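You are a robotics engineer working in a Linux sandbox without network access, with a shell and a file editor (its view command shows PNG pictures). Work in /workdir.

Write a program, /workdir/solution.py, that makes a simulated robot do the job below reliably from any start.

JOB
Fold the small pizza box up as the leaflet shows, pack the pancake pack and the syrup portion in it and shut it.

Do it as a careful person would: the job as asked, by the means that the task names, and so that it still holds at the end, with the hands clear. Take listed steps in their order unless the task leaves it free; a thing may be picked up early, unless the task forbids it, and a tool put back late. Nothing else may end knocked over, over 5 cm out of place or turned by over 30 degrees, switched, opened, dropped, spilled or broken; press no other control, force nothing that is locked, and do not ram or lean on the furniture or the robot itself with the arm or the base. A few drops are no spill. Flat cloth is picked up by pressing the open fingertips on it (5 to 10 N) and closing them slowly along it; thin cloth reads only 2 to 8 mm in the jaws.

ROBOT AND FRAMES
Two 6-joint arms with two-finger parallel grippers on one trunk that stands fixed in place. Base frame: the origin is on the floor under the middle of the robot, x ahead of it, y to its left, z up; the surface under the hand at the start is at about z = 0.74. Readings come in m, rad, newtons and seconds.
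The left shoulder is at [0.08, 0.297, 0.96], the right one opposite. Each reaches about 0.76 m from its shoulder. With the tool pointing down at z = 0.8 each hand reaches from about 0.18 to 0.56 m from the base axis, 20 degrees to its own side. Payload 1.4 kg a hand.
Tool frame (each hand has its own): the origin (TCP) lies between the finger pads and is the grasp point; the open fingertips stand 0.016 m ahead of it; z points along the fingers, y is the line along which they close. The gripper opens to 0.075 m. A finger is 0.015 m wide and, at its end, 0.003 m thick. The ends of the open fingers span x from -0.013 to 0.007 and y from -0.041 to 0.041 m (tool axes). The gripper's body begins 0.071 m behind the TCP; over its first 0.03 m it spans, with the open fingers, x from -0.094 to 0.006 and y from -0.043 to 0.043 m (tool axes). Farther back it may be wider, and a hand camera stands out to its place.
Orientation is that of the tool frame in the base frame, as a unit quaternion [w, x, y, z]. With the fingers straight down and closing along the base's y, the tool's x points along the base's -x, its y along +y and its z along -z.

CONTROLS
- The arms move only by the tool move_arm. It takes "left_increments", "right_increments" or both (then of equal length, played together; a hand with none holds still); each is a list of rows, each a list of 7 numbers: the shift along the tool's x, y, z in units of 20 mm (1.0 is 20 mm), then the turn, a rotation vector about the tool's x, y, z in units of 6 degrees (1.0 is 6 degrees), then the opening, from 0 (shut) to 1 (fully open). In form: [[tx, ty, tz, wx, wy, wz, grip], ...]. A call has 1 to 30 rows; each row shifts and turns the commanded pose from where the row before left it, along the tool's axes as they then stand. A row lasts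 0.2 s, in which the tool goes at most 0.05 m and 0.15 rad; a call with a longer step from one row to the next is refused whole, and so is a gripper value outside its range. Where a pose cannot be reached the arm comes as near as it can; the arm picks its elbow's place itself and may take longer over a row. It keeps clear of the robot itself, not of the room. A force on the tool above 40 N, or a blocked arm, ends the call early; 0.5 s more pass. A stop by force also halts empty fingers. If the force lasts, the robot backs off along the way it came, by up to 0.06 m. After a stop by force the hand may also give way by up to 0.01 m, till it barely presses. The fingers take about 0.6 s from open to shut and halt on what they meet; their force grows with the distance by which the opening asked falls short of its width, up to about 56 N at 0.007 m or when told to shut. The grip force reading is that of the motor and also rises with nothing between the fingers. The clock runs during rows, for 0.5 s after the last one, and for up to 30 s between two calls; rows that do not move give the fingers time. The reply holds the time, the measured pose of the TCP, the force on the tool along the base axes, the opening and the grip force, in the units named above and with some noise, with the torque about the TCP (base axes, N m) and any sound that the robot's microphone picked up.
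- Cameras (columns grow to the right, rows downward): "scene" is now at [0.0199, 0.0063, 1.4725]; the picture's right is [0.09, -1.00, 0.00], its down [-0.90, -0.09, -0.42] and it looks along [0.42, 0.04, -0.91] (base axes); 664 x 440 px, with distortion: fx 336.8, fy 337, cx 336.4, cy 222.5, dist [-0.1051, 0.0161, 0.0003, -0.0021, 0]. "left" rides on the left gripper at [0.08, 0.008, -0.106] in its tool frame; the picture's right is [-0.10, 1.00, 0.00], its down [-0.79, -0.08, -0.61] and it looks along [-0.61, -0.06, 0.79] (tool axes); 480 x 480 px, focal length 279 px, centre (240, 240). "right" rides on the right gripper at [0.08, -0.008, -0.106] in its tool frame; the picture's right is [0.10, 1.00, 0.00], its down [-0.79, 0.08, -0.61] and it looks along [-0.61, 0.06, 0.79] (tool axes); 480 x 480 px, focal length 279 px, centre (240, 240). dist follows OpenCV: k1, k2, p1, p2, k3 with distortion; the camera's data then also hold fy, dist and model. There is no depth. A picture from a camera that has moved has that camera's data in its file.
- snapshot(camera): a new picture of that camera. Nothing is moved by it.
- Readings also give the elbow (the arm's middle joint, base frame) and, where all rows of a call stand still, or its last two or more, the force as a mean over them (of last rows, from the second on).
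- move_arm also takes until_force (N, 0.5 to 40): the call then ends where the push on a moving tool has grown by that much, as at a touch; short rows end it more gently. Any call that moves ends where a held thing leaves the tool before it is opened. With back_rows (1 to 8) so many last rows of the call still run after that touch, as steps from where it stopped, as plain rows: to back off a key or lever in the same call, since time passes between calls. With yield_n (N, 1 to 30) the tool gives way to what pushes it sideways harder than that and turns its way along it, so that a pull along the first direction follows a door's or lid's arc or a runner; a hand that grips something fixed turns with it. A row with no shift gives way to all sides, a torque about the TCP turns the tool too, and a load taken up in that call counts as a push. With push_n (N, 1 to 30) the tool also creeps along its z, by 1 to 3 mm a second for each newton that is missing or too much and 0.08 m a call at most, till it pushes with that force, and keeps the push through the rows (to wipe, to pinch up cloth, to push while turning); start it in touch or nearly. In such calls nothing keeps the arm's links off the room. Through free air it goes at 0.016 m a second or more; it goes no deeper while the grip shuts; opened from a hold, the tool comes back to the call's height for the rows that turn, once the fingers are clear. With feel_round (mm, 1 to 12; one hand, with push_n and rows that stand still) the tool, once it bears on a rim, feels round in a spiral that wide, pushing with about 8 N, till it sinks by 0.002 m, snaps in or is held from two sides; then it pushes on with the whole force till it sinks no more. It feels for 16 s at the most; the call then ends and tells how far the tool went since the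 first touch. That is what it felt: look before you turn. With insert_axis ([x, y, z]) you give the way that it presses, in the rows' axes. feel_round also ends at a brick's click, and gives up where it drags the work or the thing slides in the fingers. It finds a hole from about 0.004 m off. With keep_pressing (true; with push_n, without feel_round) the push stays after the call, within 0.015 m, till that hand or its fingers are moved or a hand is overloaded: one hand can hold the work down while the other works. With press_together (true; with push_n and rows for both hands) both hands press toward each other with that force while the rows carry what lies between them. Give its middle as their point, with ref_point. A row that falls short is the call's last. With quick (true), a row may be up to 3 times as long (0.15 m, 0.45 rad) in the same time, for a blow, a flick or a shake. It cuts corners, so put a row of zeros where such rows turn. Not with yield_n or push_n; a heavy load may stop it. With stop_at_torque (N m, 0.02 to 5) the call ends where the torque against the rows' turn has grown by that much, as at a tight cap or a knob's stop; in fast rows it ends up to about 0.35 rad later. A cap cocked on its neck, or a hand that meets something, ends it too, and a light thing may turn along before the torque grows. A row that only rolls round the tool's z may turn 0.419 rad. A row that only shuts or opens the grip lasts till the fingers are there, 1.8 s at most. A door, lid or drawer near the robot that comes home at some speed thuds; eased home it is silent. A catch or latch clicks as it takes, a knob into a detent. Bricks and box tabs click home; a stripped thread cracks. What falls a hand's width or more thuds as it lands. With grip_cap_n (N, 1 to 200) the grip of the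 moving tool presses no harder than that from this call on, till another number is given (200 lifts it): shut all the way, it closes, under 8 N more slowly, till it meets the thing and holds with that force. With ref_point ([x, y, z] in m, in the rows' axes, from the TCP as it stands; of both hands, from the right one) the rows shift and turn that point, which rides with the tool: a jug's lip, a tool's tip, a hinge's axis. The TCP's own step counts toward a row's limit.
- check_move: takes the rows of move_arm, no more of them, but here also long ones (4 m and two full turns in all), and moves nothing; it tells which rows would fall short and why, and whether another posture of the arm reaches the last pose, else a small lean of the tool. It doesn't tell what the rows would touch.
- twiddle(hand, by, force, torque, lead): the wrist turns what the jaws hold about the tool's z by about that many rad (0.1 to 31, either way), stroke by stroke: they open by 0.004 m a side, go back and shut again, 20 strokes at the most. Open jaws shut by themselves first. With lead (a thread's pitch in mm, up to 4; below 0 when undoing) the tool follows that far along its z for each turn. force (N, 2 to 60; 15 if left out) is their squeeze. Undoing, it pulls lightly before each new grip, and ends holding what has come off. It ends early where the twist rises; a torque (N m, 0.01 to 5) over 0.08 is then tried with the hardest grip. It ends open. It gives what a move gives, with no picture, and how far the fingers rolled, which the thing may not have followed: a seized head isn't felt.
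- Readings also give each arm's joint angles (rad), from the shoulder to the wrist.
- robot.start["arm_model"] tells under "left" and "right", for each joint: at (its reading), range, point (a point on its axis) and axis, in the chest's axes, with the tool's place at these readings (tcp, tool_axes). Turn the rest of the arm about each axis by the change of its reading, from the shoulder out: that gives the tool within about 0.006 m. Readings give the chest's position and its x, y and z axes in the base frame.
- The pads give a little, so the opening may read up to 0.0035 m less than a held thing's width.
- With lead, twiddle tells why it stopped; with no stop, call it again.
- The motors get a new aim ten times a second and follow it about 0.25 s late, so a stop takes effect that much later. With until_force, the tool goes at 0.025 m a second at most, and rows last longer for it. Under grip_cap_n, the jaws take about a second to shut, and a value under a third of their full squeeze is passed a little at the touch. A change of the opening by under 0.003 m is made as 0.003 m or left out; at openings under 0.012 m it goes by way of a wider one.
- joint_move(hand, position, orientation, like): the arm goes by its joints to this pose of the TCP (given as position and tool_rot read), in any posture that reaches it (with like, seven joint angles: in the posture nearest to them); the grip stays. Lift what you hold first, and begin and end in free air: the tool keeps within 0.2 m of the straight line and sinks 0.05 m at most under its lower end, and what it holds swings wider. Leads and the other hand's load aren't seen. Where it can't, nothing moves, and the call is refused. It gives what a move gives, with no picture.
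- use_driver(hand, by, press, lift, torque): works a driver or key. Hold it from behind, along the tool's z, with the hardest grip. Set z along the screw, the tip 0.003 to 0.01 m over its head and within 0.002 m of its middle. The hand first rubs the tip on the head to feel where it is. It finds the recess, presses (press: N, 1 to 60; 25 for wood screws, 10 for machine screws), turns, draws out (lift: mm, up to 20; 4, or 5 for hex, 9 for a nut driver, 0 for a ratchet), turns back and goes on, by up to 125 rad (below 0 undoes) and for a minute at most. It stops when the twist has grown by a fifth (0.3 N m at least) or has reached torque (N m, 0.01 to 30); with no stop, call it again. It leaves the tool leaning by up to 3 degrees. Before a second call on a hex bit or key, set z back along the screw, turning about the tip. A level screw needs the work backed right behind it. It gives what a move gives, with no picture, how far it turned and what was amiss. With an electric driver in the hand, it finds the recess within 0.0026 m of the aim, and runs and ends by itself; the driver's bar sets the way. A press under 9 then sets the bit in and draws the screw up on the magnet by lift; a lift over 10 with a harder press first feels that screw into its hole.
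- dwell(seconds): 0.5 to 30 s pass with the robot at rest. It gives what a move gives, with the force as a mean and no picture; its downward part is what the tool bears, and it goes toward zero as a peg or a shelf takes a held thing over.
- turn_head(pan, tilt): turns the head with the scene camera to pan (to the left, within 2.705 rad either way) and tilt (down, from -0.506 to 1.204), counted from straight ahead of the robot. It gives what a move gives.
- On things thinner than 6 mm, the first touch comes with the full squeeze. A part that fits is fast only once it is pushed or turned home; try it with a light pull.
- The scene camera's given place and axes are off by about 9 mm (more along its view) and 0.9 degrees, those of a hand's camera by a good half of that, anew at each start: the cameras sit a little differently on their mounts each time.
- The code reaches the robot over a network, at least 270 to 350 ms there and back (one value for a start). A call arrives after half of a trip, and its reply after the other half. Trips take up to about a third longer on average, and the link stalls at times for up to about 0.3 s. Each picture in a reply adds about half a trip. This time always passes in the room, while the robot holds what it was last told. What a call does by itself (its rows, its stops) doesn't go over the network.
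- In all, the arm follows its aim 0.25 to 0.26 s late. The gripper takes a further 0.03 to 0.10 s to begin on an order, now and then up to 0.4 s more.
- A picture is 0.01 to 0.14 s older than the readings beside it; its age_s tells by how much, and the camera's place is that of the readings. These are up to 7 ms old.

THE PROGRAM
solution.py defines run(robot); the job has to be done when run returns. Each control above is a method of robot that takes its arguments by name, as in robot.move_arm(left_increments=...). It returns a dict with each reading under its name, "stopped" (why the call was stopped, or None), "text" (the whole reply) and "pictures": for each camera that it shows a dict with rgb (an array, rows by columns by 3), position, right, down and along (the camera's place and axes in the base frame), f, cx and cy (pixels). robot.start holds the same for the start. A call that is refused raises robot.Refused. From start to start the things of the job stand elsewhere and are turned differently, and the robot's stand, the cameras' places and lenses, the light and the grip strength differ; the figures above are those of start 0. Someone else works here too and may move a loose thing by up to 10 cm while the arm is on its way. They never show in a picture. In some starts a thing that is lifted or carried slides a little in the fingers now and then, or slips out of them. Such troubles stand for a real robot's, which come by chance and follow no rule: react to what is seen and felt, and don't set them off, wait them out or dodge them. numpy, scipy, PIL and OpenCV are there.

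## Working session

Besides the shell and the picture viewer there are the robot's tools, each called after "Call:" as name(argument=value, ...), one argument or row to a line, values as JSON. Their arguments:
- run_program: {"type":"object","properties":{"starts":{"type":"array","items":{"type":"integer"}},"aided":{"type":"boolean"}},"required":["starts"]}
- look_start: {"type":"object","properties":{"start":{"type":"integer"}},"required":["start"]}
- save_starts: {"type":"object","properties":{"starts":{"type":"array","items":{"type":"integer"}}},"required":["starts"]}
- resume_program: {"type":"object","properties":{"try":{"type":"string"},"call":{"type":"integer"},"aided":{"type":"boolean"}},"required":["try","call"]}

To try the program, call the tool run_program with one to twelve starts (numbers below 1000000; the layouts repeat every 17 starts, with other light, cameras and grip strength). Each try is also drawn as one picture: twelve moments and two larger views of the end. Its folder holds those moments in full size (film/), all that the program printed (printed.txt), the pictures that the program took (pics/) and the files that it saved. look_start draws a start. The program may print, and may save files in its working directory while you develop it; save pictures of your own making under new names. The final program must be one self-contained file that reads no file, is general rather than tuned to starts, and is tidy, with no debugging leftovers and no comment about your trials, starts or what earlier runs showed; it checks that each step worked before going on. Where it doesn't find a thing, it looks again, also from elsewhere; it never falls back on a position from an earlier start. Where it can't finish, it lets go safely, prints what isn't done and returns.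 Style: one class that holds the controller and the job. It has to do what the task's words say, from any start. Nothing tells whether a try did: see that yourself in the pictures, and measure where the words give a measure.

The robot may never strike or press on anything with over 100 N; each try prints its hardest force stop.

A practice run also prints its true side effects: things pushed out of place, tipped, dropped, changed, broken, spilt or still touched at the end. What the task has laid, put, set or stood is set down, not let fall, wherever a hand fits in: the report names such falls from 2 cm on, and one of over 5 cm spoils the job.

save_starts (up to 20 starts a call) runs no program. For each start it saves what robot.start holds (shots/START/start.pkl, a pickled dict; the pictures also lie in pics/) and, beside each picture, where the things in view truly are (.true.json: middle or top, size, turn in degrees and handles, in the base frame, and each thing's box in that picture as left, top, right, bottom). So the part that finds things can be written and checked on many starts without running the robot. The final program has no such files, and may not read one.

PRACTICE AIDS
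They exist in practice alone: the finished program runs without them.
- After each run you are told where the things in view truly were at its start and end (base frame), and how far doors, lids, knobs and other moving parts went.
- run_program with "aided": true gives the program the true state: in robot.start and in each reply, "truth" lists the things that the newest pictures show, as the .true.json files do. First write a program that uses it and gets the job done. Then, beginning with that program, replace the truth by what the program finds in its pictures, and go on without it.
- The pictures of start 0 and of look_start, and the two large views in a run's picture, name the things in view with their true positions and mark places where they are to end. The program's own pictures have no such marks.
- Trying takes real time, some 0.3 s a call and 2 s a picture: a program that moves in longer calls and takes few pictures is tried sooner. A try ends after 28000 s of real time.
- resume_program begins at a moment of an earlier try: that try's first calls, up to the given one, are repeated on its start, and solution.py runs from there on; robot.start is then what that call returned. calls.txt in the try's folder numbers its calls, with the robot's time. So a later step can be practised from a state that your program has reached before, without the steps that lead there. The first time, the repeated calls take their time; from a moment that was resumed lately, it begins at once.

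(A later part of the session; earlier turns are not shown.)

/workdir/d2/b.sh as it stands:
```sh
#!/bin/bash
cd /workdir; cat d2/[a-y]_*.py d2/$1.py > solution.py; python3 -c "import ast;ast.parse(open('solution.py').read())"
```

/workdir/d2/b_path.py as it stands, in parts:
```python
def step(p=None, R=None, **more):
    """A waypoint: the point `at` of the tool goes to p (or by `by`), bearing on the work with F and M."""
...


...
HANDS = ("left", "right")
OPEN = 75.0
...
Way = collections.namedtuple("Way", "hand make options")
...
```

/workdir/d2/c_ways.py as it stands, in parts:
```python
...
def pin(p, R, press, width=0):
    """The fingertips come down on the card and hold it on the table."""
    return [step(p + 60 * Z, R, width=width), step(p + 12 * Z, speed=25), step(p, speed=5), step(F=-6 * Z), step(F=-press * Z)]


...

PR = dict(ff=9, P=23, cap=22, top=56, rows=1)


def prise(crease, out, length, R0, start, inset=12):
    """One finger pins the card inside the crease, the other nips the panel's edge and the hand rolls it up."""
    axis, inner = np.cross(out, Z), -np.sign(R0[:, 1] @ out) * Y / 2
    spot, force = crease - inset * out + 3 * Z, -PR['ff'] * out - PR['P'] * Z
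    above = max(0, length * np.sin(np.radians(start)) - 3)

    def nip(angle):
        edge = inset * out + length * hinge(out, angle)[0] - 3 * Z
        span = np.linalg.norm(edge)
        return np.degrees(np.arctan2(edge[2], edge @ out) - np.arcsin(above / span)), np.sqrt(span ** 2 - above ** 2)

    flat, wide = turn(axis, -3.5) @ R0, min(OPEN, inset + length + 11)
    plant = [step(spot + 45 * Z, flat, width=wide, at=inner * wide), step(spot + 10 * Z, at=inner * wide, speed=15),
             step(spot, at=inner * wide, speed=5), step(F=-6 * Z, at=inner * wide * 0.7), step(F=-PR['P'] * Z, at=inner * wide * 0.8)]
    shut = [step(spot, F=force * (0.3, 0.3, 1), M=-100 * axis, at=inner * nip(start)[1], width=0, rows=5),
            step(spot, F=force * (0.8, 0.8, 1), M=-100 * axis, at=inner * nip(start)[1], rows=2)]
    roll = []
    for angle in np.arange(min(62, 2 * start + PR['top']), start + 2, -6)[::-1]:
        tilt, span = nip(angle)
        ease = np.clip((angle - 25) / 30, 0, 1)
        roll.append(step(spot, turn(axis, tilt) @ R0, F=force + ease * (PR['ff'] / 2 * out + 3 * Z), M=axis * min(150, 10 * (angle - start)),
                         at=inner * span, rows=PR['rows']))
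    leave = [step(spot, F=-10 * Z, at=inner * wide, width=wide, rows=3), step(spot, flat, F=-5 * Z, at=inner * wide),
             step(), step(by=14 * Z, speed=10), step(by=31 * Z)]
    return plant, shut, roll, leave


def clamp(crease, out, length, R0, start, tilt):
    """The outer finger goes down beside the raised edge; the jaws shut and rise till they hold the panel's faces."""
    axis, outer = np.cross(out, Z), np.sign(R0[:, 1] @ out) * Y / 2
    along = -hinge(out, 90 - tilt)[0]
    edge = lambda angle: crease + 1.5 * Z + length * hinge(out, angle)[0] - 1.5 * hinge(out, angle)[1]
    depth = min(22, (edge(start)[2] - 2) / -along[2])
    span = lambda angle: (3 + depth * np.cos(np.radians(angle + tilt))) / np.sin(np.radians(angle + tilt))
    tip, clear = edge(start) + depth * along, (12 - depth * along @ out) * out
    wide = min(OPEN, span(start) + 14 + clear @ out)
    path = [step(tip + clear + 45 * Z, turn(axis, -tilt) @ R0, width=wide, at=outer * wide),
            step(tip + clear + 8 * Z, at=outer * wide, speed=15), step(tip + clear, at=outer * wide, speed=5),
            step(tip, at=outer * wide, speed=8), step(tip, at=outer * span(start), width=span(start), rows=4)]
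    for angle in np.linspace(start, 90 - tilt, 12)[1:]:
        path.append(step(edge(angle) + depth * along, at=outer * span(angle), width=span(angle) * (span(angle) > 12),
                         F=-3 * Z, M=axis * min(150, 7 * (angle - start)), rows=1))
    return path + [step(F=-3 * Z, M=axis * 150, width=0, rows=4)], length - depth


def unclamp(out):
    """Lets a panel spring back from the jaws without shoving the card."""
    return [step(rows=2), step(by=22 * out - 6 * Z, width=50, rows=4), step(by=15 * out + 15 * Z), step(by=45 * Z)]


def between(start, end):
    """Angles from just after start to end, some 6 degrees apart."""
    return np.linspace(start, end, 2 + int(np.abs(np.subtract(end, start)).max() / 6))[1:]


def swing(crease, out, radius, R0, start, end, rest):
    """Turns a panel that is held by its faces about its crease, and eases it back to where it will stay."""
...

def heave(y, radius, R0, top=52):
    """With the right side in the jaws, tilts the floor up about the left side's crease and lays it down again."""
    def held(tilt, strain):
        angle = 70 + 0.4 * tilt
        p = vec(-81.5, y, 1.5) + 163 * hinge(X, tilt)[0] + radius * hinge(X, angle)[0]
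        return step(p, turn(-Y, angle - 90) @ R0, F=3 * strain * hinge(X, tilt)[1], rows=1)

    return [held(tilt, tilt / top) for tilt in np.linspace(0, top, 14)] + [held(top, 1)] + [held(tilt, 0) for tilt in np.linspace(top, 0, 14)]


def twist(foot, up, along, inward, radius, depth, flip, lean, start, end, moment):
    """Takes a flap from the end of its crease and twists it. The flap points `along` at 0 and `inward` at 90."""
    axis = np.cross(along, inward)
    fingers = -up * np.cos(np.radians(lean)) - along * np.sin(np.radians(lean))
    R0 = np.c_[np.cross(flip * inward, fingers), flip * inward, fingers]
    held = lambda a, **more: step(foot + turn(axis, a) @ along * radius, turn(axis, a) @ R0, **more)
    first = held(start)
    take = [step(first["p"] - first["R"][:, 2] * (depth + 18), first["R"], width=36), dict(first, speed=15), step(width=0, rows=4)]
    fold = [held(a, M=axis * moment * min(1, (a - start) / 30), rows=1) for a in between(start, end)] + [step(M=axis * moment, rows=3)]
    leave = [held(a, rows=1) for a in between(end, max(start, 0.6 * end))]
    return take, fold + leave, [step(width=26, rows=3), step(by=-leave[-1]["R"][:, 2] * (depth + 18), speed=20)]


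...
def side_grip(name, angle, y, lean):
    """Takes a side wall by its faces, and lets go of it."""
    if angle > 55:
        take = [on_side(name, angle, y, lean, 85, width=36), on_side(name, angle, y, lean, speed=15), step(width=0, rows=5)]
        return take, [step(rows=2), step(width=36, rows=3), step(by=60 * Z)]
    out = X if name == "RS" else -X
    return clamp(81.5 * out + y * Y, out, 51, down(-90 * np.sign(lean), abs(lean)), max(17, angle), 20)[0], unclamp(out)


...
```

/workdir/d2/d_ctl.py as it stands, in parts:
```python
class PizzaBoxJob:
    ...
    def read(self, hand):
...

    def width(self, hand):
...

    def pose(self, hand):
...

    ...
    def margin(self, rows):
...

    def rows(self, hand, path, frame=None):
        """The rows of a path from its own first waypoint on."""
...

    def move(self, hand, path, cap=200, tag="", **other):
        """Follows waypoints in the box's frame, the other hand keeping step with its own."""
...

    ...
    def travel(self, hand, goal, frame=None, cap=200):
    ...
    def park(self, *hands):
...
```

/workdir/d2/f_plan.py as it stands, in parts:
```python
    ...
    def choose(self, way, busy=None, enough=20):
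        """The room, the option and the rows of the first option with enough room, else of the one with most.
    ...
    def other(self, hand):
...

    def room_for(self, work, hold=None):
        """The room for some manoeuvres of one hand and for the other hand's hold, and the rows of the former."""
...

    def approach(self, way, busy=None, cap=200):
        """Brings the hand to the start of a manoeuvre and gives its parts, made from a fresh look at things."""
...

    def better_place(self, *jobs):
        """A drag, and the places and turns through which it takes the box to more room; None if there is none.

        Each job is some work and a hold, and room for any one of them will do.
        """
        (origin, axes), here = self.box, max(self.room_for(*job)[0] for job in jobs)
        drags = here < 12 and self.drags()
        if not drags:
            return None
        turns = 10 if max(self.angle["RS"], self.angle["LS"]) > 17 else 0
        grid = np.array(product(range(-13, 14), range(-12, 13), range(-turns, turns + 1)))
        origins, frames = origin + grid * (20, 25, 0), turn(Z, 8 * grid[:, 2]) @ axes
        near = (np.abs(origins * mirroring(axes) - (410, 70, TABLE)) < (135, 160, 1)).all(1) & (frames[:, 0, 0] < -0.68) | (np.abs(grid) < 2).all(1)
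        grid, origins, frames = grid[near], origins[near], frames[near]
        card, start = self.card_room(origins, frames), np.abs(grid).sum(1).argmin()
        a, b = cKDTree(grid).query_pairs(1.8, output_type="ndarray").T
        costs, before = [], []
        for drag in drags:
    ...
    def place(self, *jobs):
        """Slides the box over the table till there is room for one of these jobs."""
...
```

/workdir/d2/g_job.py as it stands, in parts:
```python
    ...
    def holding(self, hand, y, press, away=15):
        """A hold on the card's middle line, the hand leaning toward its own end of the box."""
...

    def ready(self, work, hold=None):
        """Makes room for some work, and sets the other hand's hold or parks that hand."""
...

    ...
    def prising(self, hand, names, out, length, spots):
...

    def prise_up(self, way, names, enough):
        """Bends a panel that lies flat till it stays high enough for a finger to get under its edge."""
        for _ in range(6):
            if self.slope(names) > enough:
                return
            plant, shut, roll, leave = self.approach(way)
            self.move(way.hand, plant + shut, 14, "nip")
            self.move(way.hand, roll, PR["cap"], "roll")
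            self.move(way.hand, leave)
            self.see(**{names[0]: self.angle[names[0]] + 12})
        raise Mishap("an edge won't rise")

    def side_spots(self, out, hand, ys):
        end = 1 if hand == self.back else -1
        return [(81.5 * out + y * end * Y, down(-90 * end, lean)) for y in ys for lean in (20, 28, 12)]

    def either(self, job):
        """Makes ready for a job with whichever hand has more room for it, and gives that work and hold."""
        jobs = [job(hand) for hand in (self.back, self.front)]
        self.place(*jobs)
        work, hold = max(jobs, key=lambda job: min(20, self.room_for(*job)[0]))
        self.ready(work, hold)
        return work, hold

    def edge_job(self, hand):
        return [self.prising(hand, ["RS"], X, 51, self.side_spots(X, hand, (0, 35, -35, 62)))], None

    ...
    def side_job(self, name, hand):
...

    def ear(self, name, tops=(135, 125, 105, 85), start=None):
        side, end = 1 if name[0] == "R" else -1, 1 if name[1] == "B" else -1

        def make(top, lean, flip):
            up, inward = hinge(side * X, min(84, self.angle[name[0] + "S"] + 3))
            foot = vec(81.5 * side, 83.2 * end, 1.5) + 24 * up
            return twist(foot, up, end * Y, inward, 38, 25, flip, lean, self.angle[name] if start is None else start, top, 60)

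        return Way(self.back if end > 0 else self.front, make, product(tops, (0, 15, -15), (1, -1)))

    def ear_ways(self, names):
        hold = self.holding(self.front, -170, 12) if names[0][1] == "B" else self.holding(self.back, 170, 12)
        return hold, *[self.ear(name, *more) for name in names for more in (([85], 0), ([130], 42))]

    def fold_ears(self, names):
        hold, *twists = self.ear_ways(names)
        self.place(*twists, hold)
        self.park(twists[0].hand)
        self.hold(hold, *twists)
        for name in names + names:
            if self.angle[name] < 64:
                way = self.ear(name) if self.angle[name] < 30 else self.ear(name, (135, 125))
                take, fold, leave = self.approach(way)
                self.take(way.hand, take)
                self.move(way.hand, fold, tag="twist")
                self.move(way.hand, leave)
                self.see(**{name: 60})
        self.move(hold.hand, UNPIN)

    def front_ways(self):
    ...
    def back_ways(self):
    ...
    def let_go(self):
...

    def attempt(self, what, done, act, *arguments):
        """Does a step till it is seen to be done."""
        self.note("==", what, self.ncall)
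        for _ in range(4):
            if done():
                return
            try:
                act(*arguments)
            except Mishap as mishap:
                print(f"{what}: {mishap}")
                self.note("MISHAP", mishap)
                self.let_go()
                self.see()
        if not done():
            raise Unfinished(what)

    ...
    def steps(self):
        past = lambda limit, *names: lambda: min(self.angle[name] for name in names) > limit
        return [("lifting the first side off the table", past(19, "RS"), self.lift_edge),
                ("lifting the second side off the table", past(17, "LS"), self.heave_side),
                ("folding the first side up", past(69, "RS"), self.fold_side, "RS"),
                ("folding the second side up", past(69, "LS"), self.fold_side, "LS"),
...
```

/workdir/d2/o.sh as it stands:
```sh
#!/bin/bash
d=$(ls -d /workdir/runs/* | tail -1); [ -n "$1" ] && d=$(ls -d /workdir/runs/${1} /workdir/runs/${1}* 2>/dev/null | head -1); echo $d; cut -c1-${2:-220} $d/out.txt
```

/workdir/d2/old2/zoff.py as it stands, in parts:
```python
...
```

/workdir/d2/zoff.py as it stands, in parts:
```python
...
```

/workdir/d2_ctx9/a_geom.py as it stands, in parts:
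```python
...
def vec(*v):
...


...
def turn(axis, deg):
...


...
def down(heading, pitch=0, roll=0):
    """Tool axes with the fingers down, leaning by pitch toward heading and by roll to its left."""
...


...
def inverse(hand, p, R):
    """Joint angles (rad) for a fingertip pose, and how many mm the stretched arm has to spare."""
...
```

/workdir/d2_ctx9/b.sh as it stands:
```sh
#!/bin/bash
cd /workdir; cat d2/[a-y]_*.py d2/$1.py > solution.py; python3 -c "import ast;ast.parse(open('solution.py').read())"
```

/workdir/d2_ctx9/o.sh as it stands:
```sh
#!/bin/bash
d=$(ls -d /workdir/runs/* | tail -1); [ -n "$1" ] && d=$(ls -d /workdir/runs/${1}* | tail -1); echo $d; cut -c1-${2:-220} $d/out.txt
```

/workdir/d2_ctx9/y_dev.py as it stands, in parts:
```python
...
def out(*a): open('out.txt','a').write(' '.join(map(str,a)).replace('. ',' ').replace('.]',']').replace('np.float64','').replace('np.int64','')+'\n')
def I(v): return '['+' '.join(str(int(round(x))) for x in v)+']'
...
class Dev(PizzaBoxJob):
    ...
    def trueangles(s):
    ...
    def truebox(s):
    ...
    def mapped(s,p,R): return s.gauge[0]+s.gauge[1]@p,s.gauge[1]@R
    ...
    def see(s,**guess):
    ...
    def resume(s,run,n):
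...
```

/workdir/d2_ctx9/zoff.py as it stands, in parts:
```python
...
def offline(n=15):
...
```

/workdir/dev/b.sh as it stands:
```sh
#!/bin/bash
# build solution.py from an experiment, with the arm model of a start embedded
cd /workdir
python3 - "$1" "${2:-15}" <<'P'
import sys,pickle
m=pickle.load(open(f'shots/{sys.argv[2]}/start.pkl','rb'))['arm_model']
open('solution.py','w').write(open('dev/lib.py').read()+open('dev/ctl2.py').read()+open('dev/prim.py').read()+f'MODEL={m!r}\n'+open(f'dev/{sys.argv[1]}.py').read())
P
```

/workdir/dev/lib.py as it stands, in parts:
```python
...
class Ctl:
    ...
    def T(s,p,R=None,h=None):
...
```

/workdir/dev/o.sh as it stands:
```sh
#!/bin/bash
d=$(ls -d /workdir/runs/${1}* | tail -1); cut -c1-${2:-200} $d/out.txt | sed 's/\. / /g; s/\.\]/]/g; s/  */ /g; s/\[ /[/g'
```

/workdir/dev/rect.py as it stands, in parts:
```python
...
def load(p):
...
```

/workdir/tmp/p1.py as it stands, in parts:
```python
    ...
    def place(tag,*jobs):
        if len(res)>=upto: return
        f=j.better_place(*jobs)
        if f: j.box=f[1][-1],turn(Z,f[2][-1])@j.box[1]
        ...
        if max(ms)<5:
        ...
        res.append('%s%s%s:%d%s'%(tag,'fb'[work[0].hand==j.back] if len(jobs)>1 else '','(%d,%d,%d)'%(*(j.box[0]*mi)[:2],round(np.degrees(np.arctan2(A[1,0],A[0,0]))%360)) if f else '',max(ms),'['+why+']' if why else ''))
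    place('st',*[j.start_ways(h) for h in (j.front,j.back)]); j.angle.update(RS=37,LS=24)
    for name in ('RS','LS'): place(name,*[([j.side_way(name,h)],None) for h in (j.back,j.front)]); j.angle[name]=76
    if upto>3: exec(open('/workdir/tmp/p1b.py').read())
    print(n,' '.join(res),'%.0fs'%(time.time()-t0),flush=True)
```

```bash
cd /workdir; cat > tmp/n1.py <<'E'
import sys
exec(open('/workdir/d2/zoff.py').read()); j=offline(15)
for f in sorted(sum((glob.glob('/workdir/runs/%s*/log.pkl'%a) for a in sys.argv[1:]),[])):
    L=[l for l in pickle.load(open(f,'rb')) if 'tag' in l]
    for k,l in enumerate(L):
        if l['tag']!='nip': continue
        vars(j).update(l['memo']); j.reply=r=l['r']; c,B=j.box; h=min(HANDS,key=lambda h:j.aim[h][2][2]); p,R=j.pose(h); w=j.width(h); t=sorted([(p+s*R[:,1]*w/2-c)@B for s in (1,-1)],key=lambda v:v[0])
        d=(j.truebox()[0]+j.gauge[0]-j.gauge[0]); tb=j.mapped(*j.truebox())[0]; n=L[k+1]; q=np.degrees(inverse(h,*j.read(h))[0]); dq=np.degrees(inverse(h,*j.command[h])[0])-q
        print(f[18:25],l['n'],h[0],'in %.0f,%.1f out %.0f,%.1f'%(*t[0][::2],*t[1][::2]),'w%.1f/%.0f'%(w,r[h+'_finger_force']),'card%+.0f'%((tb-c)@B[:,0]),'F',I(-vec(*r[h+'_ft_force'])@B),'q',I(q[3:]),'dq',I(dq),'->',round(max(n['memo']['T']['RS'],n['memo']['T']['LS'])),(n['r']['stopped'] or '')[8:17])
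E
python3 tmp/n1.py 089
```

```text
start1/ 61 l in 71,1.0 out 131,-2.0 w60.2/12 card+4 F [-7 2 -23] q [32 -1 14] dq [2 6 3 -3 3 1] -> 43 
start1/ 68 l in 72,1.3 out 130,-1.7 w58.0/12 card+4 F [-8 1 -24] q [33 -2 17] dq [2 6 2 -2 3 1] -> 18 in row 2 
start11 58 l in 73,-1.3 out 132,-3.8 w59.8/10 card+4 F [-8 1 -22] q [28 -4 15] dq [2 6 3 1 5 1] -> 1 in row 4 
start11 73 l in 76,-0.3 out 133,-3.0 w56.8/10 card+4 F [-6 2 -21] q [24 -5 18] dq [2 6 3 0 4 1] -> 0 
start11 80 l in 75,-0.7 out 132,-3.2 w57.2/8 card+4 F [-7 1 -21] q [24 -5 20] dq [2 6 3 0 4 1] -> 1 in row 2 
start11 95 l in 75,-0.9 out 132,-3.5 w57.2/14 card+3 F [-9 1 -21] q [25 -5 21] dq [2 6 3 0 4 1] -> 1 in row 2 
start11 110 l in 73,0.1 out 133,-2.5 w60.8/10 card+5 F [-7 0 -22] q [22 -6 25] dq [1 6 3 0 4 1] -> 44 
start11 120 l in 72,-1.0 out 131,-3.5 w58.4/12 card+4 F [-8 1 -21] q [28 -6 25] dq [2 6 4 -1 4 1] -> 56 
start2/ 56 l in 75,3.4 out 135,1.1 w60.6/14 card+4 F [-8 2 -27] q [10 -13 48] dq [1 5 2 -1 4 1] -> 0 
start2/ 63 l in 73,3.7 out 135,1.4 w62.1/15 card+3 F [-7 1 -25] q [4 -21 53] dq [1 5 2 0 7 1] -> 0 
start2/ 70 l in 73,4.0 out 135,1.6 w62.1/13 card+3 F [-5 0 -25] q [7 -21 55] dq [1 5 2 0 6 1] -> 1 
start2/ 77 l in 73,3.6 out 136,1.3 w62.9/10 card+4 F [-8 1 -26] q [9 -22 57] dq [1 6 1 0 6 1] -> 1 in row 3 
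start2/ 102 l in 73,4.3 out 137,1.8 w63.2/12 card+4 F [-6 1 -27] q [4 -21 56] dq [1 5 1 0 6 2] -> 1 in row 3 
start2/ 127 l in 74,4.1 out 136,1.5 w62.1/15 card+4 F [-7 2 -26] q [9 -14 53] dq [1 5 1 -2 4 2] -> 1 in row 3 
start2/ 142 l in 73,4.3 out 135,1.8 w62.9/15 card+4 F [-7 1 -27] q [3 -21 57] dq [1 5 1 -1 6 2] -> 1 
start2/ 149 l in 75,4.4 out 136,1.9 w61.1/12 card+4 F [-8 2 -27] q [5 -22 58] dq [1 5 1 -1 6 1] -> 1 in row 4 
start3/ 44 l in 74,1.2 out 135,-1.3 w60.9/13 card+4 F [-6 0 -22] q [29 -1 15] dq [2 7 3 0 3 1] -> 0 in row 9 
start3/ 59 l in 72,1.6 out 135,-0.8 w63.0/11 card+4 F [-7 0 -23] q [27 -2 20] dq [2 6 3 -1 3 1] -> 7 
start3/ 66 l in 72,2.0 out 134,-0.4 w62.3/10 card+4 F [-7 0 -23] q [15 -6 23] dq [2 6 3 3 4 1] -> 53 
```

```bash
cd /workdir; cat > d2/e2.py <<'E'
CAMS=('scene',)
def experiment(j):
    j.resume('089_start2',52); h='left'; j.show=j.audit=lambda *a:0
    def rep():
        p,R=j.pose(h); c,B=j.box; w=j.width(h); t=sorted([(p+s*R[:,1]*w/2-c)@B for s in (1,-1)],key=lambda v:v[0])
        return '[dz%.1f w%.1f/%.0f a%.1f]'%(t[1][2]-t[0][2],w,j.reply[h+'_finger_force'],j.T['RS'])
    for P,ff,cap,lean,y in ((15,0,6,20,-62),(15,0,10,20,-62),(16,4,14,20,-62),(16,4,22,20,-62),(16,4,10,20,-20),(16,4,14,8,-62),(16,4,14,30,-62),(16,4,10,8,-20)):
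        PR.update(P=P,ff=ff); R0=down(90,lean); crease=vec(81.5,y,0)
        plant,shut,roll,leave=prise(crease,X,51,R0,0)
        m=j.margin({h:j.rows(h,plant+shut)})
        if m<-5: out('skip',m); continue
        x0=j.box[0].copy(); j.travel(h,plant[0]); j.move(h,plant+shut,cap); o='P%d ff%d cap%d lean%d y%d '%(P,ff,cap,lean,y)+rep()
        s=shut[-1]
        try:
          for t in (0,3,6,9): j.move(h,[dict(s,R=turn(-Y,t)@R0,M=-Y*t*12,rows=1)],cap); o+=rep()
          j.move(h,leave)
        except Mishap: j.let_go(); o+='STOP'
        j.see(); out(o,'crept %.0f'%np.linalg.norm(j.box[0]-x0))
E
d2/b.sh e2; sed -n 50,58p runs/089_start2/calls.txt
```

```text
50 107.7 s snapshot
51 108.3 s snapshot
52 111.7 s move_arm
53 112.1 s snapshot
54 112.7 s snapshot
55 113.2 s snapshot
56 118.4 s move_arm
57 122.1 s move_arm
58 126.0 s move_arm
```

Call:
resume_program(
  try="089_start2",
  call=52,
  aided=true,
)

```text
start 2: the program ran to its end; ended at 144 s after 13 calls; force stops 0; side effects: none; picture: runs/090_start2/film.png
truly, at the start (base frame, m): small pizza box middle [0.497, 0.111, 0.741], turned -168.0 degrees; pancake pack middle [0.481, 0.466, 0.751], turned -114.0 degrees; small pizza box inside top [0.497, 0.109, 0.743], turned -168.0 degrees; syrup portion middle [0.405, -0.284, 0.749], turned -136.0 degrees; small pizza box right front ear middle [0.369, 0.199, 0.741], turned to -0.0 degrees (shut 90.0, open 0.0); small pizza box wall top middle [0.468, 0.249, 0.741], turned to -0.0 degrees (shut 90.0, open 0.0); small pizza box inner wall middle [0.462, 0.277, 0.741], turned to -0.0 degrees (shut 90.0, open 0.0); small pizza box front wall middle [0.474, 0.221, 0.741], turned to -0.0 degrees (shut 90.0, open 0.0); small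 pizza box right side middle [0.392, 0.089, 0.741], turned to -0.0 degrees (shut 90.0, open 0.0); small pizza box left front ear middle [0.579, 0.243, 0.741], turned to -0.0 degrees (shut 90.0, open 0.0); small pizza box right back ear middle [0.415, -0.02, 0.741], turned to 0.0 degrees (shut 90.0, open 0.0); small pizza box left side middle [0.602, 0.132, 0.741], turned to -0.0 degrees (shut 90.0, open 0.0); small pizza box back wall middle [0.519, 0.001, 0.741], turned to -0.0 degrees (shut 90.0, open 0.0); small pizza box lid flap middle [0.562, -0.204, 0.741], turned to 0.0 degrees (shut 90.0, open 0.0); small pizza box right lid wing middle [0.447, -0.127, 0.741], turned to 0.0 degrees (shut 90.0, open 0.0); small pizza box left back ear middle [0.624, 0.023, 0.741], turned to 0.0 degrees (shut 90.0, open 0.0)
truly, at the end (base frame, m): small pizza box middle [0.456, 0.111, 0.741], turned -165.0 degrees; pancake pack middle [0.481, 0.466, 0.751], turned -114.0 degrees; small pizza box inside top [0.456, 0.109, 0.743], turned -165.0 degrees; syrup portion middle [0.405, -0.284, 0.749], turned -136.0 degrees; small pizza box inner wall middle [0.412, 0.275, 0.742], turned to -0.0 degrees (shut 90.0, open 0.0); small pizza box wall top middle [0.419, 0.247, 0.742], turned to -0.0 degrees (shut 90.0, open 0.0); small pizza box right front ear middle [0.323, 0.192, 0.742], turned to 0.2 degrees (shut 90.0, open 0.0); small pizza box front wall middle [0.427, 0.22, 0.742], turned to 0.1 degrees (shut 90.0, open 0.0); small pizza box left front ear middle [0.53, 0.247, 0.742], turned to 0.0 degrees (shut 90.0, open 0.0); small pizza box right lid wing middle [0.419, -0.129, 0.742], turned to 0.0 degrees (shut 90.0, open 0.0); small pizza box right side middle [0.352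, 0.083, 0.742], turned to 0.1 degrees (shut 90.0, open 0.0); small pizza box lid flap middle [0.538, -0.2, 0.741], turned to -0.0 degrees (shut 90.0, open 0.0)
truly, parts that move: small pizza box right front ear turns from 90 (shut) to 0 (open) degrees: -0 at the start, -0 to 0.2 on the way, 0.2 at the end; small pizza box wall top turns from 90 (shut) to 0 (open) degrees: -0 at the start, -0 to -0 on the way, -0 at the end; small pizza box inner wall turns from 90 (shut) to 0 (open) degrees: -0 at the start, -0 to -0 on the way, -0 at the end; small pizza box front wall turns from 90 (shut) to 0 (open) degrees: -0 at the start, -0 to 0.1 on the way, 0.1 at the end; small pizza box right side turns from 90 (shut) to 0 (open) degrees: -0 at the start, -0 to 0.1 on the way, 0.1 at the end; small pizza box left front ear turns from 90 (shut) to 0 (open) degrees: -0 at the start, -0 to -0 on the way, 0 at the end; small pizza box right back ear turns from 90 (shut) to 0 (open) degrees: 0 at the start, 0 to 0 on the way, 0 at the end; small pizza box left side turns from 90 (shut) to 0 (open) degrees: -0 at the start, -0 to 0.1 on the way, 0.1 at the end
```

```bash
cd /workdir; d2/o.sh
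```

```text
/workdir/runs/090_start2
    for c in CAMS: s.look(c)
                   ~~~~~~^^^
  File "solution.py", line 1487, in look
    s.logs.append(dict(cam=name,n=s.ncall,pic=s.last['pictures'][name],r={k:x for k,x in s.reply.items() if k not in('pictures','truth','arm_model','text')},memo=s.memo()))
                                                                                                                                                                  ~~~~~~^^
  File "solution.py", line 1484, in memo
    def memo(s): return pickle.loads(pickle.dumps({k:v for k,v in vars(s).items() if k not in('robot','logs','reply','last')}))
                                     ~~~~~~~~~~~~^^^^^^^^^^^^^^^^^^^^^^^^^^^^^^^^^^^^^^^^^^^^^^^^^^^^^^^^^^^^^^^^^^^^^^^^^^^^^
AttributeError: Can't get local object 'experiment.<locals>.<lambda>'

END robot 127 s, real 10 s, cpu 2 s, calls 60
```

```bash
cd /workdir; sed -i "s/if k not in('robot','logs','reply','last')}/if k not in('robot','logs','reply','last') and not callable(v)}/" d2/y_dev.py; d2/b.sh e2
```

```text
(no output)
```

Call:
resume_program(
  try="089_start2",
  call=52,
  aided=true,
)

```text
start 2: the program ran to its end; ended at 247 s after 69 calls; force stops 0; side effects: none; picture: runs/091_start2/film.png
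truly, at the start (base frame, m): small pizza box middle [0.497, 0.111, 0.741], turned -168.0 degrees; pancake pack middle [0.481, 0.466, 0.751], turned -114.0 degrees; small pizza box inside top [0.497, 0.109, 0.743], turned -168.0 degrees; syrup portion middle [0.405, -0.284, 0.749], turned -136.0 degrees; small pizza box right front ear middle [0.369, 0.199, 0.741], turned to -0.0 degrees (shut 90.0, open 0.0); small pizza box wall top middle [0.468, 0.249, 0.741], turned to -0.0 degrees (shut 90.0, open 0.0); small pizza box inner wall middle [0.462, 0.277, 0.741], turned to -0.0 degrees (shut 90.0, open 0.0); small pizza box front wall middle [0.474, 0.221, 0.741], turned to -0.0 degrees (shut 90.0, open 0.0); small pizza box right side middle [0.392, 0.089, 0.741], turned to -0.0 degrees (shut 90.0, open 0.0); small pizza box left front ear middle [0.579, 0.243, 0.741], turned to -0.0 degrees (shut 90.0, open 0.0); small pizza box right back ear middle [0.415, -0.02, 0.741], turned to 0.0 degrees (shut 90.0, open 0.0); small pizza box left side middle [0.602, 0.132, 0.741], turned to -0.0 degrees (shut 90.0, open 0.0); small pizza box back wall middle [0.519, 0.001, 0.741], turned to -0.0 degrees (shut 90.0, open 0.0); small pizza box lid flap middle [0.562, -0.204, 0.741], turned to 0.0 degrees (shut 90.0, open 0.0); small pizza box right lid wing middle [0.447, -0.127, 0.741], turned to 0.0 degrees (shut 90.0, open 0.0); small pizza box left back ear middle [0.624, 0.023, 0.741], turned to 0.0 degrees (shut 90.0, open 0.0)
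truly, at the end (base frame, m): small pizza box middle [0.445, 0.108, 0.742], turned -164.0 degrees; small pizza box inside top [0.445, 0.106, 0.743], turned -164.0 degrees; syrup portion middle [0.405, -0.284, 0.749], turned -136.0 degrees; small pizza box inner wall middle [0.398, 0.271, 0.742], turned to -0.0 degrees (shut 90.0, open 0.0); small pizza box wall top middle [0.406, 0.244, 0.742], turned to -0.0 degrees (shut 90.0, open 0.0); small pizza box front wall middle [0.414, 0.216, 0.742], turned to 0.0 degrees (shut 90.0, open 0.0); small pizza box left front ear middle [0.517, 0.246, 0.742], turned to 0.0 degrees (shut 90.0, open 0.0); small pizza box right lid wing middle [0.413, -0.133, 0.742], turned to 0.1 degrees (shut 90.0, open 0.0); small pizza box lid flap middle [0.534, -0.201, 0.742], turned to 0.0 degrees (shut 90.0, open 0.0); small pizza box right side middle [0.342, 0.078, 0.742], turned to 0.6 degrees (shut 90.0, open 0.0)
truly, parts that move: small pizza box right front ear turns from 90 (shut) to 0 (open) degrees: -0 at the start, -0 to 0.2 on the way, 0.2 at the end; small pizza box wall top turns from 90 (shut) to 0 (open) degrees: -0 at the start, -0 to -0 on the way, -0 at the end; small pizza box inner wall turns from 90 (shut) to 0 (open) degrees: -0 at the start, -0 to -0 on the way, -0 at the end; small pizza box front wall turns from 90 (shut) to 0 (open) degrees: -0 at the start, -0 to 0.1 on the way, 0 at the end; small pizza box right side turns from 90 (shut) to 0 (open) degrees: -0 at the start, -0 to 15.4 on the way, 0.6 at the end; small pizza box left front ear turns from 90 (shut) to 0 (open) degrees: -0 at the start, -0 to -0 on the way, 0 at the end; small pizza box right back ear turns from 90 (shut) to 0 (open) degrees: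 0 at the start, 0 to 0.4 on the way, 0.4 at the end; small pizza box left side turns from 90 (shut) to 0 (open) degrees: -0 at the start, -0 to 0.1 on the way, 0.1 at the end
```

```bash
cd /workdir; d2/o.sh
```

```text
/workdir/runs/091_start2
P15 ff0 cap6 lean20 y-62 [dz-2.0 w60.1/5 a0.1][dz1.2 w58.2/14 a4.1][dz4.2 w53.3/10 a7.5][dz6.5 w53.3/10 a10.3][dz9.8 w53.3/9 a14.2] crept 1
P15 ff0 cap10 lean20 y-62 [dz-1.9 w61.6/12 a0.1][dz0.9 w61.6/12 a3.2][dz4.5 w61.6/11 a7.5][dz7.3 w61.4/10 a11.0][dz10.4 w61.1/9 a14.8] crept 4
P16 ff4 cap14 lean20 y-62 [dz-2.4 w59.3/12 a0.0][dz0.7 w59.3/12 a3.7][dz3.7 w59.0/11 a7.2][dz6.9 w59.0/10 a10.9][dz9.8 w58.8/10 a14.5] crept 2
P16 ff4 cap22 lean20 y-62 [dz-2.2 w57.2/17 a0.2][dz1.6 w51.7/16 a5.2][dz4.3 w47.3/19 a8.1][dz6.4 w47.3/18 a10.8][dz8.7 w47.3/18 a13.5] crept 1
P16 ff4 cap10 lean20 y-20 [dz-2.5 w60.3/11 a0.1][dz0.7 w60.3/10 a3.7][dz3.8 w60.1/9 a7.4][dz6.7 w60.1/8 a10.6][dz9.4 w59.8/7 a14.1] crept 4
P16 ff4 cap14 lean8 y-62 [dz-2.4 w58.8/11 a-0.0][dz0.8 w58.8/10 a3.6][dz3.6 w58.5/10 a7.0][dz6.2 w58.5/9 a10.1][dz9.2 w56.9/10 a13.9] crept 1
P16 ff4 cap14 lean30 y-62 [dz-2.3 w62.9/14 a0.4][dz1.0 w62.9/13 a4.3][dz4.1 w62.7/12 a7.9][dz6.7 w62.4/12 a11.1][dz10.3 w62.1/9 a15.4] crept 3
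P16 ff4 cap10 lean8 y-20 [dz-2.1 w58.0/9 a0.3][dz0.9 w57.7/9 a3.8][dz3.6 w57.7/9 a7.1][dz6.7 w57.7/8 a10.7][dz9.5 w57.5/7 a14.1] crept 2
END robot 230 s, real 84 s, cpu 4 s, calls 116
```

```bash
cd /workdir; python3 - <<'E'
def sub(f,a,b,new,keep_end=True):
    s=open(f).read(); i=s.index(a); k=s.index(b,i) if b else len(s); open(f,'w').write(s[:i]+new+s[k:])
D='/workdir/d2/'
sub(D+'c_ways.py','PR = dict(','\n','PR = dict(ff=4, P=16, cap=16, top=56, inset=15)')
sub(D+'c_ways.py','    shut = [step(spot, F=force * (0.3','    leave = [step(spot, F=-10','''    shut = [step(spot, F=force, M=-100 * axis, at=inner * nip(start)[1], width=0, rows=9)]
    roll = []
    for angle in np.r_[start - 2:start + 10:2, start + 10:PR['top'] + 1:3]:
        tilt, span = nip(angle)
        ease = np.clip((angle - 30) / 30, 0, 1)
        roll.append(step(spot, turn(axis, tilt) @ R0, F=force + ease * (PR['ff'] / 2 * out + 4 * Z), M=axis * min(200, 10 * (angle - start)),
                         at=inner * span, rows=1))
''')
s=open(D+'c_ways.py').read().replace("start, inset=12):","start, inset=15):").replace("min(OPEN, inset + length + 11)","min(OPEN, inset + length + 10)"); open(D+'c_ways.py','w').write(s)
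s=open(D+'g_job.py').read().replace('plant + shut, 14, "nip"','plant + shut, PR["cap"], "nip"'); open(D+'g_job.py','w').write(s)
E
cat > d2/e2.py <<'E'
CAMS=('scene',)
def experiment(j):
    j.resume(*RES); j.show=j.audit=lambda *a:0
    ways=[('RS',X,[j.edge_job(h)[0][0] for h in HANDS]),('IW',-Y,[j.front_ways()[1]]),('FL',Y,[j.back_ways()[1]]),('LS',-X,[j.prising(h,['LS'],-X,51,j.side_spots(-X,h,(0,35,-35,62))) for h in HANDS])]
    for name,o,ws in ways:
        way=max(ws,key=lambda w:j.choose(w)[0]); h=way.hand
        if j.choose(way)[0]<-10: out(name,'no room'); continue
        j.park(j.other(h))
        def rep():
            p,R=j.pose(h); c,B=j.box; w=j.width(h); t=sorted([(p+s*R[:,1]*w/2-c)@B for s in (1,-1)],key=lambda v:v@o)
            return '[in%.0f t%.0f w%.0f/%.0f a%.0f]'%(t[0]@o,np.degrees(np.arctan2(t[1][2]-t[0][2],(t[1]-t[0])@o)),w,j.reply[h+'_finger_force'],j.trueangles()[name]+j.T['WT']*(name=='IW'))
        for cap in CAPS:
            try:
                plant,shut,roll,leave=j.approach(way); x0=j.box[0].copy(); j.move(h,plant+shut,cap); t='%s %s cap%d '%(name,h[0],cap)+rep()
                for i in range(0,len(roll),6): j.move(h,roll[i:i+6],cap); t+=rep()
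                j.move(h,leave)
            except Mishap as e: j.let_go(); t+=str(e)
            j.see(); out(t,'crept %.0f rest %.0f'%(np.linalg.norm(j.box[0]-x0),j.angle[name]))
            if j.angle[name]>15: break
RES=('089_start2',52); CAPS=(16,16,20)
E
d2/b.sh e2
```

```text
(no output)
```

Call:
resume_program(
  try="089_start2",
  call=52,
  aided=true,
)

```text
start 2: the program ran to its end; ended at 267 s after 58 calls; force stops 0; side effects: none; picture: runs/092_start2/film.png
truly, at the start (base frame, m): small pizza box middle [0.497, 0.111, 0.741], turned -168.0 degrees; pancake pack middle [0.481, 0.466, 0.751], turned -114.0 degrees; small pizza box inside top [0.497, 0.109, 0.743], turned -168.0 degrees; syrup portion middle [0.405, -0.284, 0.749], turned -136.0 degrees; small pizza box right front ear middle [0.369, 0.199, 0.741], turned to -0.0 degrees (shut 90.0, open 0.0); small pizza box wall top middle [0.468, 0.249, 0.741], turned to -0.0 degrees (shut 90.0, open 0.0); small pizza box inner wall middle [0.462, 0.277, 0.741], turned to -0.0 degrees (shut 90.0, open 0.0); small pizza box front wall middle [0.474, 0.221, 0.741], turned to -0.0 degrees (shut 90.0, open 0.0); small pizza box right side middle [0.392, 0.089, 0.741], turned to -0.0 degrees (shut 90.0, open 0.0); small pizza box left front ear middle [0.579, 0.243, 0.741], turned to -0.0 degrees (shut 90.0, open 0.0); small pizza box right back ear middle [0.415, -0.02, 0.741], turned to 0.0 degrees (shut 90.0, open 0.0); small pizza box left side middle [0.602, 0.132, 0.741], turned to -0.0 degrees (shut 90.0, open 0.0); small pizza box back wall middle [0.519, 0.001, 0.741], turned to -0.0 degrees (shut 90.0, open 0.0); small pizza box lid flap middle [0.562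, -0.204, 0.741], turned to 0.0 degrees (shut 90.0, open 0.0); small pizza box right lid wing middle [0.447, -0.127, 0.741], turned to 0.0 degrees (shut 90.0, open 0.0); small pizza box left back ear middle [0.624, 0.023, 0.741], turned to 0.0 degrees (shut 90.0, open 0.0)
truly, at the end (base frame, m): small pizza box middle [0.449, 0.103, 0.741], turned -166.0 degrees; small pizza box inside top [0.449, 0.101, 0.743], turned -166.0 degrees; syrup portion middle [0.405, -0.284, 0.749], turned -136.0 degrees; small pizza box inner wall middle [0.408, 0.266, 0.75], turned to 20.0 degrees (shut 90.0, open 0.0); small pizza box wall top middle [0.414, 0.24, 0.742], turned to -0.1 degrees (shut 90.0, open 0.0); small pizza box front wall middle [0.421, 0.212, 0.742], turned to 0.3 degrees (shut 90.0, open 0.0); small pizza box left front ear middle [0.524, 0.238, 0.749], turned to 0.1 degrees (shut 90.0, open 0.0); small pizza box right lid wing middle [0.409, -0.137, 0.742], turned to 0.2 degrees (shut 90.0, open 0.0); small pizza box lid flap middle [0.527, -0.208, 0.748], turned to 17.4 degrees (shut 90.0, open 0.0); small pizza box right side middle [0.346, 0.077, 0.75], turned to 18.5 degrees (shut 90.0, open 0.0)
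truly, parts that move: small pizza box right front ear turns from 90 (shut) to 0 (open) degrees: -0 at the start, -0 to -0 on the way, -0 at the end; small pizza box wall top turns from 90 (shut) to 0 (open) degrees: -0 at the start, -0.5 to 10.5 on the way, -0.1 at the end; small pizza box inner wall turns from 90 (shut) to 0 (open) degrees: -0 at the start, -0.1 to 47.9 on the way, 20 at the end; small pizza box front wall turns from 90 (shut) to 0 (open) degrees: -0 at the start, -0.2 to 0.3 on the way, 0.3 at the end; small pizza box right side turns from 90 (shut) to 0 (open) degrees: -0 at the start, -0 to 46.2 on the way, 18.5 at the end; small pizza box left front ear turns from 90 (shut) to 0 (open) degrees: -0 at the start, -0 to 0.1 on the way, 0.1 at the end; small pizza box right back ear turns from 90 (shut) to 0 (open) degrees: 0 at the start, 0 to 0.1 on the way, 0 at the end; small pizza box left side turns from 90 (shut) to 0 (open) degrees: -0 at the start, -0 to 43.9 on the way, 17.3 at the end
```

```bash
cd /workdir; d2/o.sh
```

```text
/workdir/runs/092_start2
RS l cap16 [in73 t-2 w62/10 a0][in73 t4 w61/12 a8][in78 t18 w53/10 a24][in82 t33 w46/15 a36][in81 t43 w46/11 a46] crept 1 rest 19
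IW l cap16 [in135 t-2 w60/12 a0][in134 t4 w60/9 a8][in140 t19 w51/14 a23][in139 t32 w45/11 a36][in139 t42 w44/11 a46] crept 3 rest 14
IW l cap16 [in137 t-2 w57/12 a14][in140 t7 w52/9 a26][in142 t21 w45/11 a40][in141 t35 w44/11 a54] crept 3 rest 20
FL r cap16 [in291 t-3 w54/13 a0][in291 t3 w53/12 a8][in296 t17 w46/9 a24][in301 t30 w38/14 a34][in300 t40 w38/12 a44] crept 0 rest 17
LS l cap16 [in71 t-3 w61/12 a0][in70 t4 w60/10 a9][in76 t17 w38/0 a6][in78 t0 w0/0 a6][in73 t0 w0/0 a6] crept 4 rest 6
LS l cap16 [in70 t-3 w62/11 a7][in69 t6 w60/10 a18][in74 t20 w49/3 a26][in71 t34 w46/14 a39][in69 t38 w46/11 a44] crept 8 rest 17
END robot 250 s, real 84 s, cpu 5 s, calls 105
```

```bash
cd /workdir; python3 - <<'E'
def sub(f,a,b,new,keep_end=True):
    s=open(f).read(); i=s.index(a); k=s.index(b,i) if b else len(s); open(f,'w').write(s[:i]+new+s[k:])
D='/workdir/d2/'
sub(D+'c_ways.py','PR = dict(','def clamp(','''def prise(crease, out, length, R0, start, inset=15):
    """One finger pins the card inside the crease, the other nips the panel's edge and the hand rolls it up.

    On the way the inner finger slides into the crease, where the rising panel stops it.
    """
    axis, inner = np.cross(out, Z), -np.sign(R0[:, 1] @ out) * Y / 2
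    spot, force = crease - inset * out + 3 * Z, -4 * out - 16 * Z
    flat, wide, span = turn(axis, -3.5) @ R0, min(OPEN, inset + length + 10), inset + length * np.cos(np.radians(start))
    plant = [step(spot + 45 * Z, flat, width=wide, at=inner * wide), step(spot + 10 * Z, at=inner * wide, speed=15),
             step(spot, at=inner * wide, speed=5), step(F=-6 * Z, at=inner * wide * 0.7), step(F=-16 * Z, at=inner * wide * 0.8),
             step(spot, F=force, M=-100 * axis, at=inner * span, width=0, rows=9)]
    roll = []
    for tilt in np.r_[-3.5:6:1.6, 6:50 - start / 2:2.4]:
        slid, ease = np.clip((tilt - 8) / 22, 0, 1), np.clip((tilt - 25) / 25, 0, 1)
        roll.append(step(spot + slid * (inset - 2) * out, turn(axis, tilt) @ R0, F=force + ease * (2 * out + 4 * Z),
                         M=axis * min(300, 12 * tilt), at=inner * (span - slid * inset), rows=1))
    leave = [step(spot, F=-10 * Z, at=inner * wide, width=wide, rows=3), step(spot, flat, F=-5 * Z, at=inner * wide),
             step(), step(by=14 * Z, speed=10), step(by=31 * Z)]
    return plant, roll, leave


''')
sub(D+'c_ways.py','def heave(','def twist(','')
sub(D+'c_ways.py','def unclamp(','def between(','')
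s=open(D+'c_ways.py').read().replace("[0], unclamp(out)","[0], [step(rows=2), step(width=60, rows=3), step(by=60 * Z)]"); open(D+'c_ways.py','w').write(s)
sub(D+'g_job.py','            plant, shut, roll, leave = self.approach(way)','            self.see(**{names[0]','''            plant, roll, leave = self.approach(way)
            self.move(way.hand, plant + roll, 16, "roll")
            self.move(way.hand, leave)
''')
sub(D+'g_job.py','    def edge_job(','    def ear(self','''    def side_job(self, name, hand, *stages):
        out = X if name == "RS" else -X

        def fold(crease, R0):
            take, radius = clamp(crease, out, 51, R0, np.clip(self.angle[name], 16, 66), 20)
            return take, swing(crease, out, radius, R0, 70, 138, 80), [step(width=36, rows=3), step(by=60 * Z)]

        end = 1 if hand == self.back else -1
        spots = [(81.5 * out + y * end * Y, down(-90 * end, lean)) for y in (0, 35, -35, 62, -62) for lean in (20, 28, 12)]
        return [self.prising(hand, [name], out, 51, spots) if stage == "lift" else Way(hand, fold, spots) for stage in stages], None

    def fold_side(self, name):
        if self.angle[name] < 16:
            (lift,), _ = self.either(lambda hand: self.side_job(name, hand, "lift"))
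            self.prise_up(lift, [name], 16)
        (way,), _ = self.either(lambda hand: self.side_job(name, hand, "fold"))
        take, fold, leave = self.approach(way)
        self.take(way.hand, take)
        self.move(way.hand, fold[:len(fold) // 2 + 2], tag="fold")
        self.move(way.hand, fold[len(fold) // 2 + 2:] + leave)
        self.see(**{name: 76})

''')
sub(D+'g_job.py','    def side_spots(','    def either(','')
sub(D+'g_job.py','        return [("lifting the first','("folding the first side up"','        return [')
sub(D+'g_job.py','    def ear_ways(','        for name in names + names:','''    def ear_job(self, names):
        hold = self.holding(self.front, -170, 12) if names[0][1] == "B" else self.holding(self.back, 170, 12)
        return [self.ear(name, *more) for name in names for more in (([85], 0), ([130], 42))], hold

    def fold_ears(self, names):
        _, hold = job = self.ear_job(names)
        self.ready(*job)
''')
s=open(D+'f_plan.py').read()
s=s.replace('''    def better_place(self, *jobs):''','''    def better_place(self, jobs, enough):''').replace("drags = here < 12 and","drags = here < enough and").replace('''        for _ in range(4):
            found = self.better_place(*jobs)''','''        for enough in (12, 4, 0, -5):
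            found = self.better_place(jobs, enough)''').replace('> 17]','> 15]').replace('> 17 else','> 15 else')
open(D+'f_plan.py','w').write(s)
s=open(D+'g_job.py').read()
s=s.replace('''        self.place(*jobs)
        work, hold = max(jobs, key=lambda job: min(20, self.room_for(*job)[0]))
        self.ready(work, hold)
        return work, hold
''','''        self.place(*jobs)
        work, _ = max(jobs, key=lambda job: min(20, self.room_for(*job)[0]))
        self.park(self.other(work[0].hand))
        return work[0]
''').replace('''            (lift,), _ = self.either(lambda hand: self.side_job(name, hand, "lift"))
            self.prise_up(lift, [name], 16)
        (way,), _ = self.either(lambda hand: self.side_job(name, hand, "fold"))''','''            self.prise_up(self.either(lambda hand: self.side_job(name, hand, "lift")), [name], 16)
        way = self.either(lambda hand: self.side_job(name, hand, "fold"))''').replace('hand, *stages):','hand, stage):').replace(' for stage in stages], None','], None').replace("with whichever hand has more room for it, and gives that work and hold.","of one manoeuvre with whichever hand has more room for it, and gives that manoeuvre.")
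open(D+'g_job.py','w').write(s)
s=open('tmp/p1.py').read().replace("j.better_place(*jobs)","j.better_place(jobs,12)")
a=s.index("    place('st'"); b=s.index("    print(n")
s=s[:a]+'''    for name in ('RS','LS'):
        place(name+'l',*[j.side_job(name,h,'lift') for h in (j.back,j.front)]); j.angle[name]=22
        place(name,*[j.side_job(name,h,'fold') for h in (j.back,j.front)]); j.angle[name]=76
    place('fe',j.ear_job(['RF','LF'])); j.angle.update(RF=72,LF=72)
    place('be',j.ear_job(['RB','LB'])); j.angle.update(RB=72,LB=72)
    if upto>6: exec(open('/workdir/tmp/p1b.py').read())
'''+s[b:]
open('tmp/p1.py','w').write(s)
E
cat > tmp/pp.sh <<'E'
cd /workdir; python3 tmp/p1.py $1 11 15 2 0 1 10 13 16 > tmp/o1 2>&1 & 
python3 tmp/p1.py $1 3 4 5 6 7 8 9; wait; cat tmp/o1
E
bash tmp/pp.sh 6
```

```text
3 RSlf:30 RSf:47 LSlf:16 LSf(477,40,211):47 fe:34 be(437,40,139):16 6s
4 RSlb:24 RSb:47 LSlb:15 LSb(394,73,166):37 fe(374,73,174):30 be:16 5s
5 RSlb:12 RSb(387,24,167):26 LSlb:22 LSb:32 fe(367,24,175):34 be(367,0,183):31 7s
6 RSlb:22 RSb:47 LSlb(454,88,141):20 LSb:47 fe(414,113,181):34 be(394,88,165):27 12s
7 RSlf:34 RSf:39 LSlf(391,93,206):24 LSf:51 fe:18 be(351,118,174):15 7s
8 RSlb:22 RSb(441,-1,165):42 LSlb(441,-1,149):21 LSb:47 fe(361,23,173):31 be(401,-1,165):33 10s
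9 RSlb:24 RSb:47 LSlb:12 LSb:47 fe(451,103,193):35 be(431,28,161):20 7s
11 RSlb:20 RSb:14 LSlb:22 LSb:22 fe:22 be(399,55,165):31 2s
15 RSlf(412,74,183):30 RSf:17 LSlf(392,74,207):27 LSf:51 fe:18 be(352,0,183):28 8s
2 RSlf(419,133,192):24 RSf:16 LSlf(399,133,208):26 LSf:43 fe:22 be(399,58,160):25 7s
0 RSlf:26 RSf:28 LSlf:30 LSf:26 fe(399,144,189):37 be(399,69,165):29 6s
1 RSlf(332,-40,196):7 RSb:-14[pla-14,] LSlf:30 LSf:29 fe(332,-15,172):24 be(332,-15,188):28 5s
10 RSlb:19 RSb:32 LSlf:13 LSb(435,143,146):47 fe(395,193,170):32 be(435,118,138):6 14s
13 RSlb:20 RSb:-6[pla-6,] LSlb:28 LSb:51 fe(363,103,173):27 be:18 6s
16 RSlb:27 RSb:47 LSlb(488,-12,143):29 LSb:47 fe(408,62,183):30 be(428,12,159):31 10s
```

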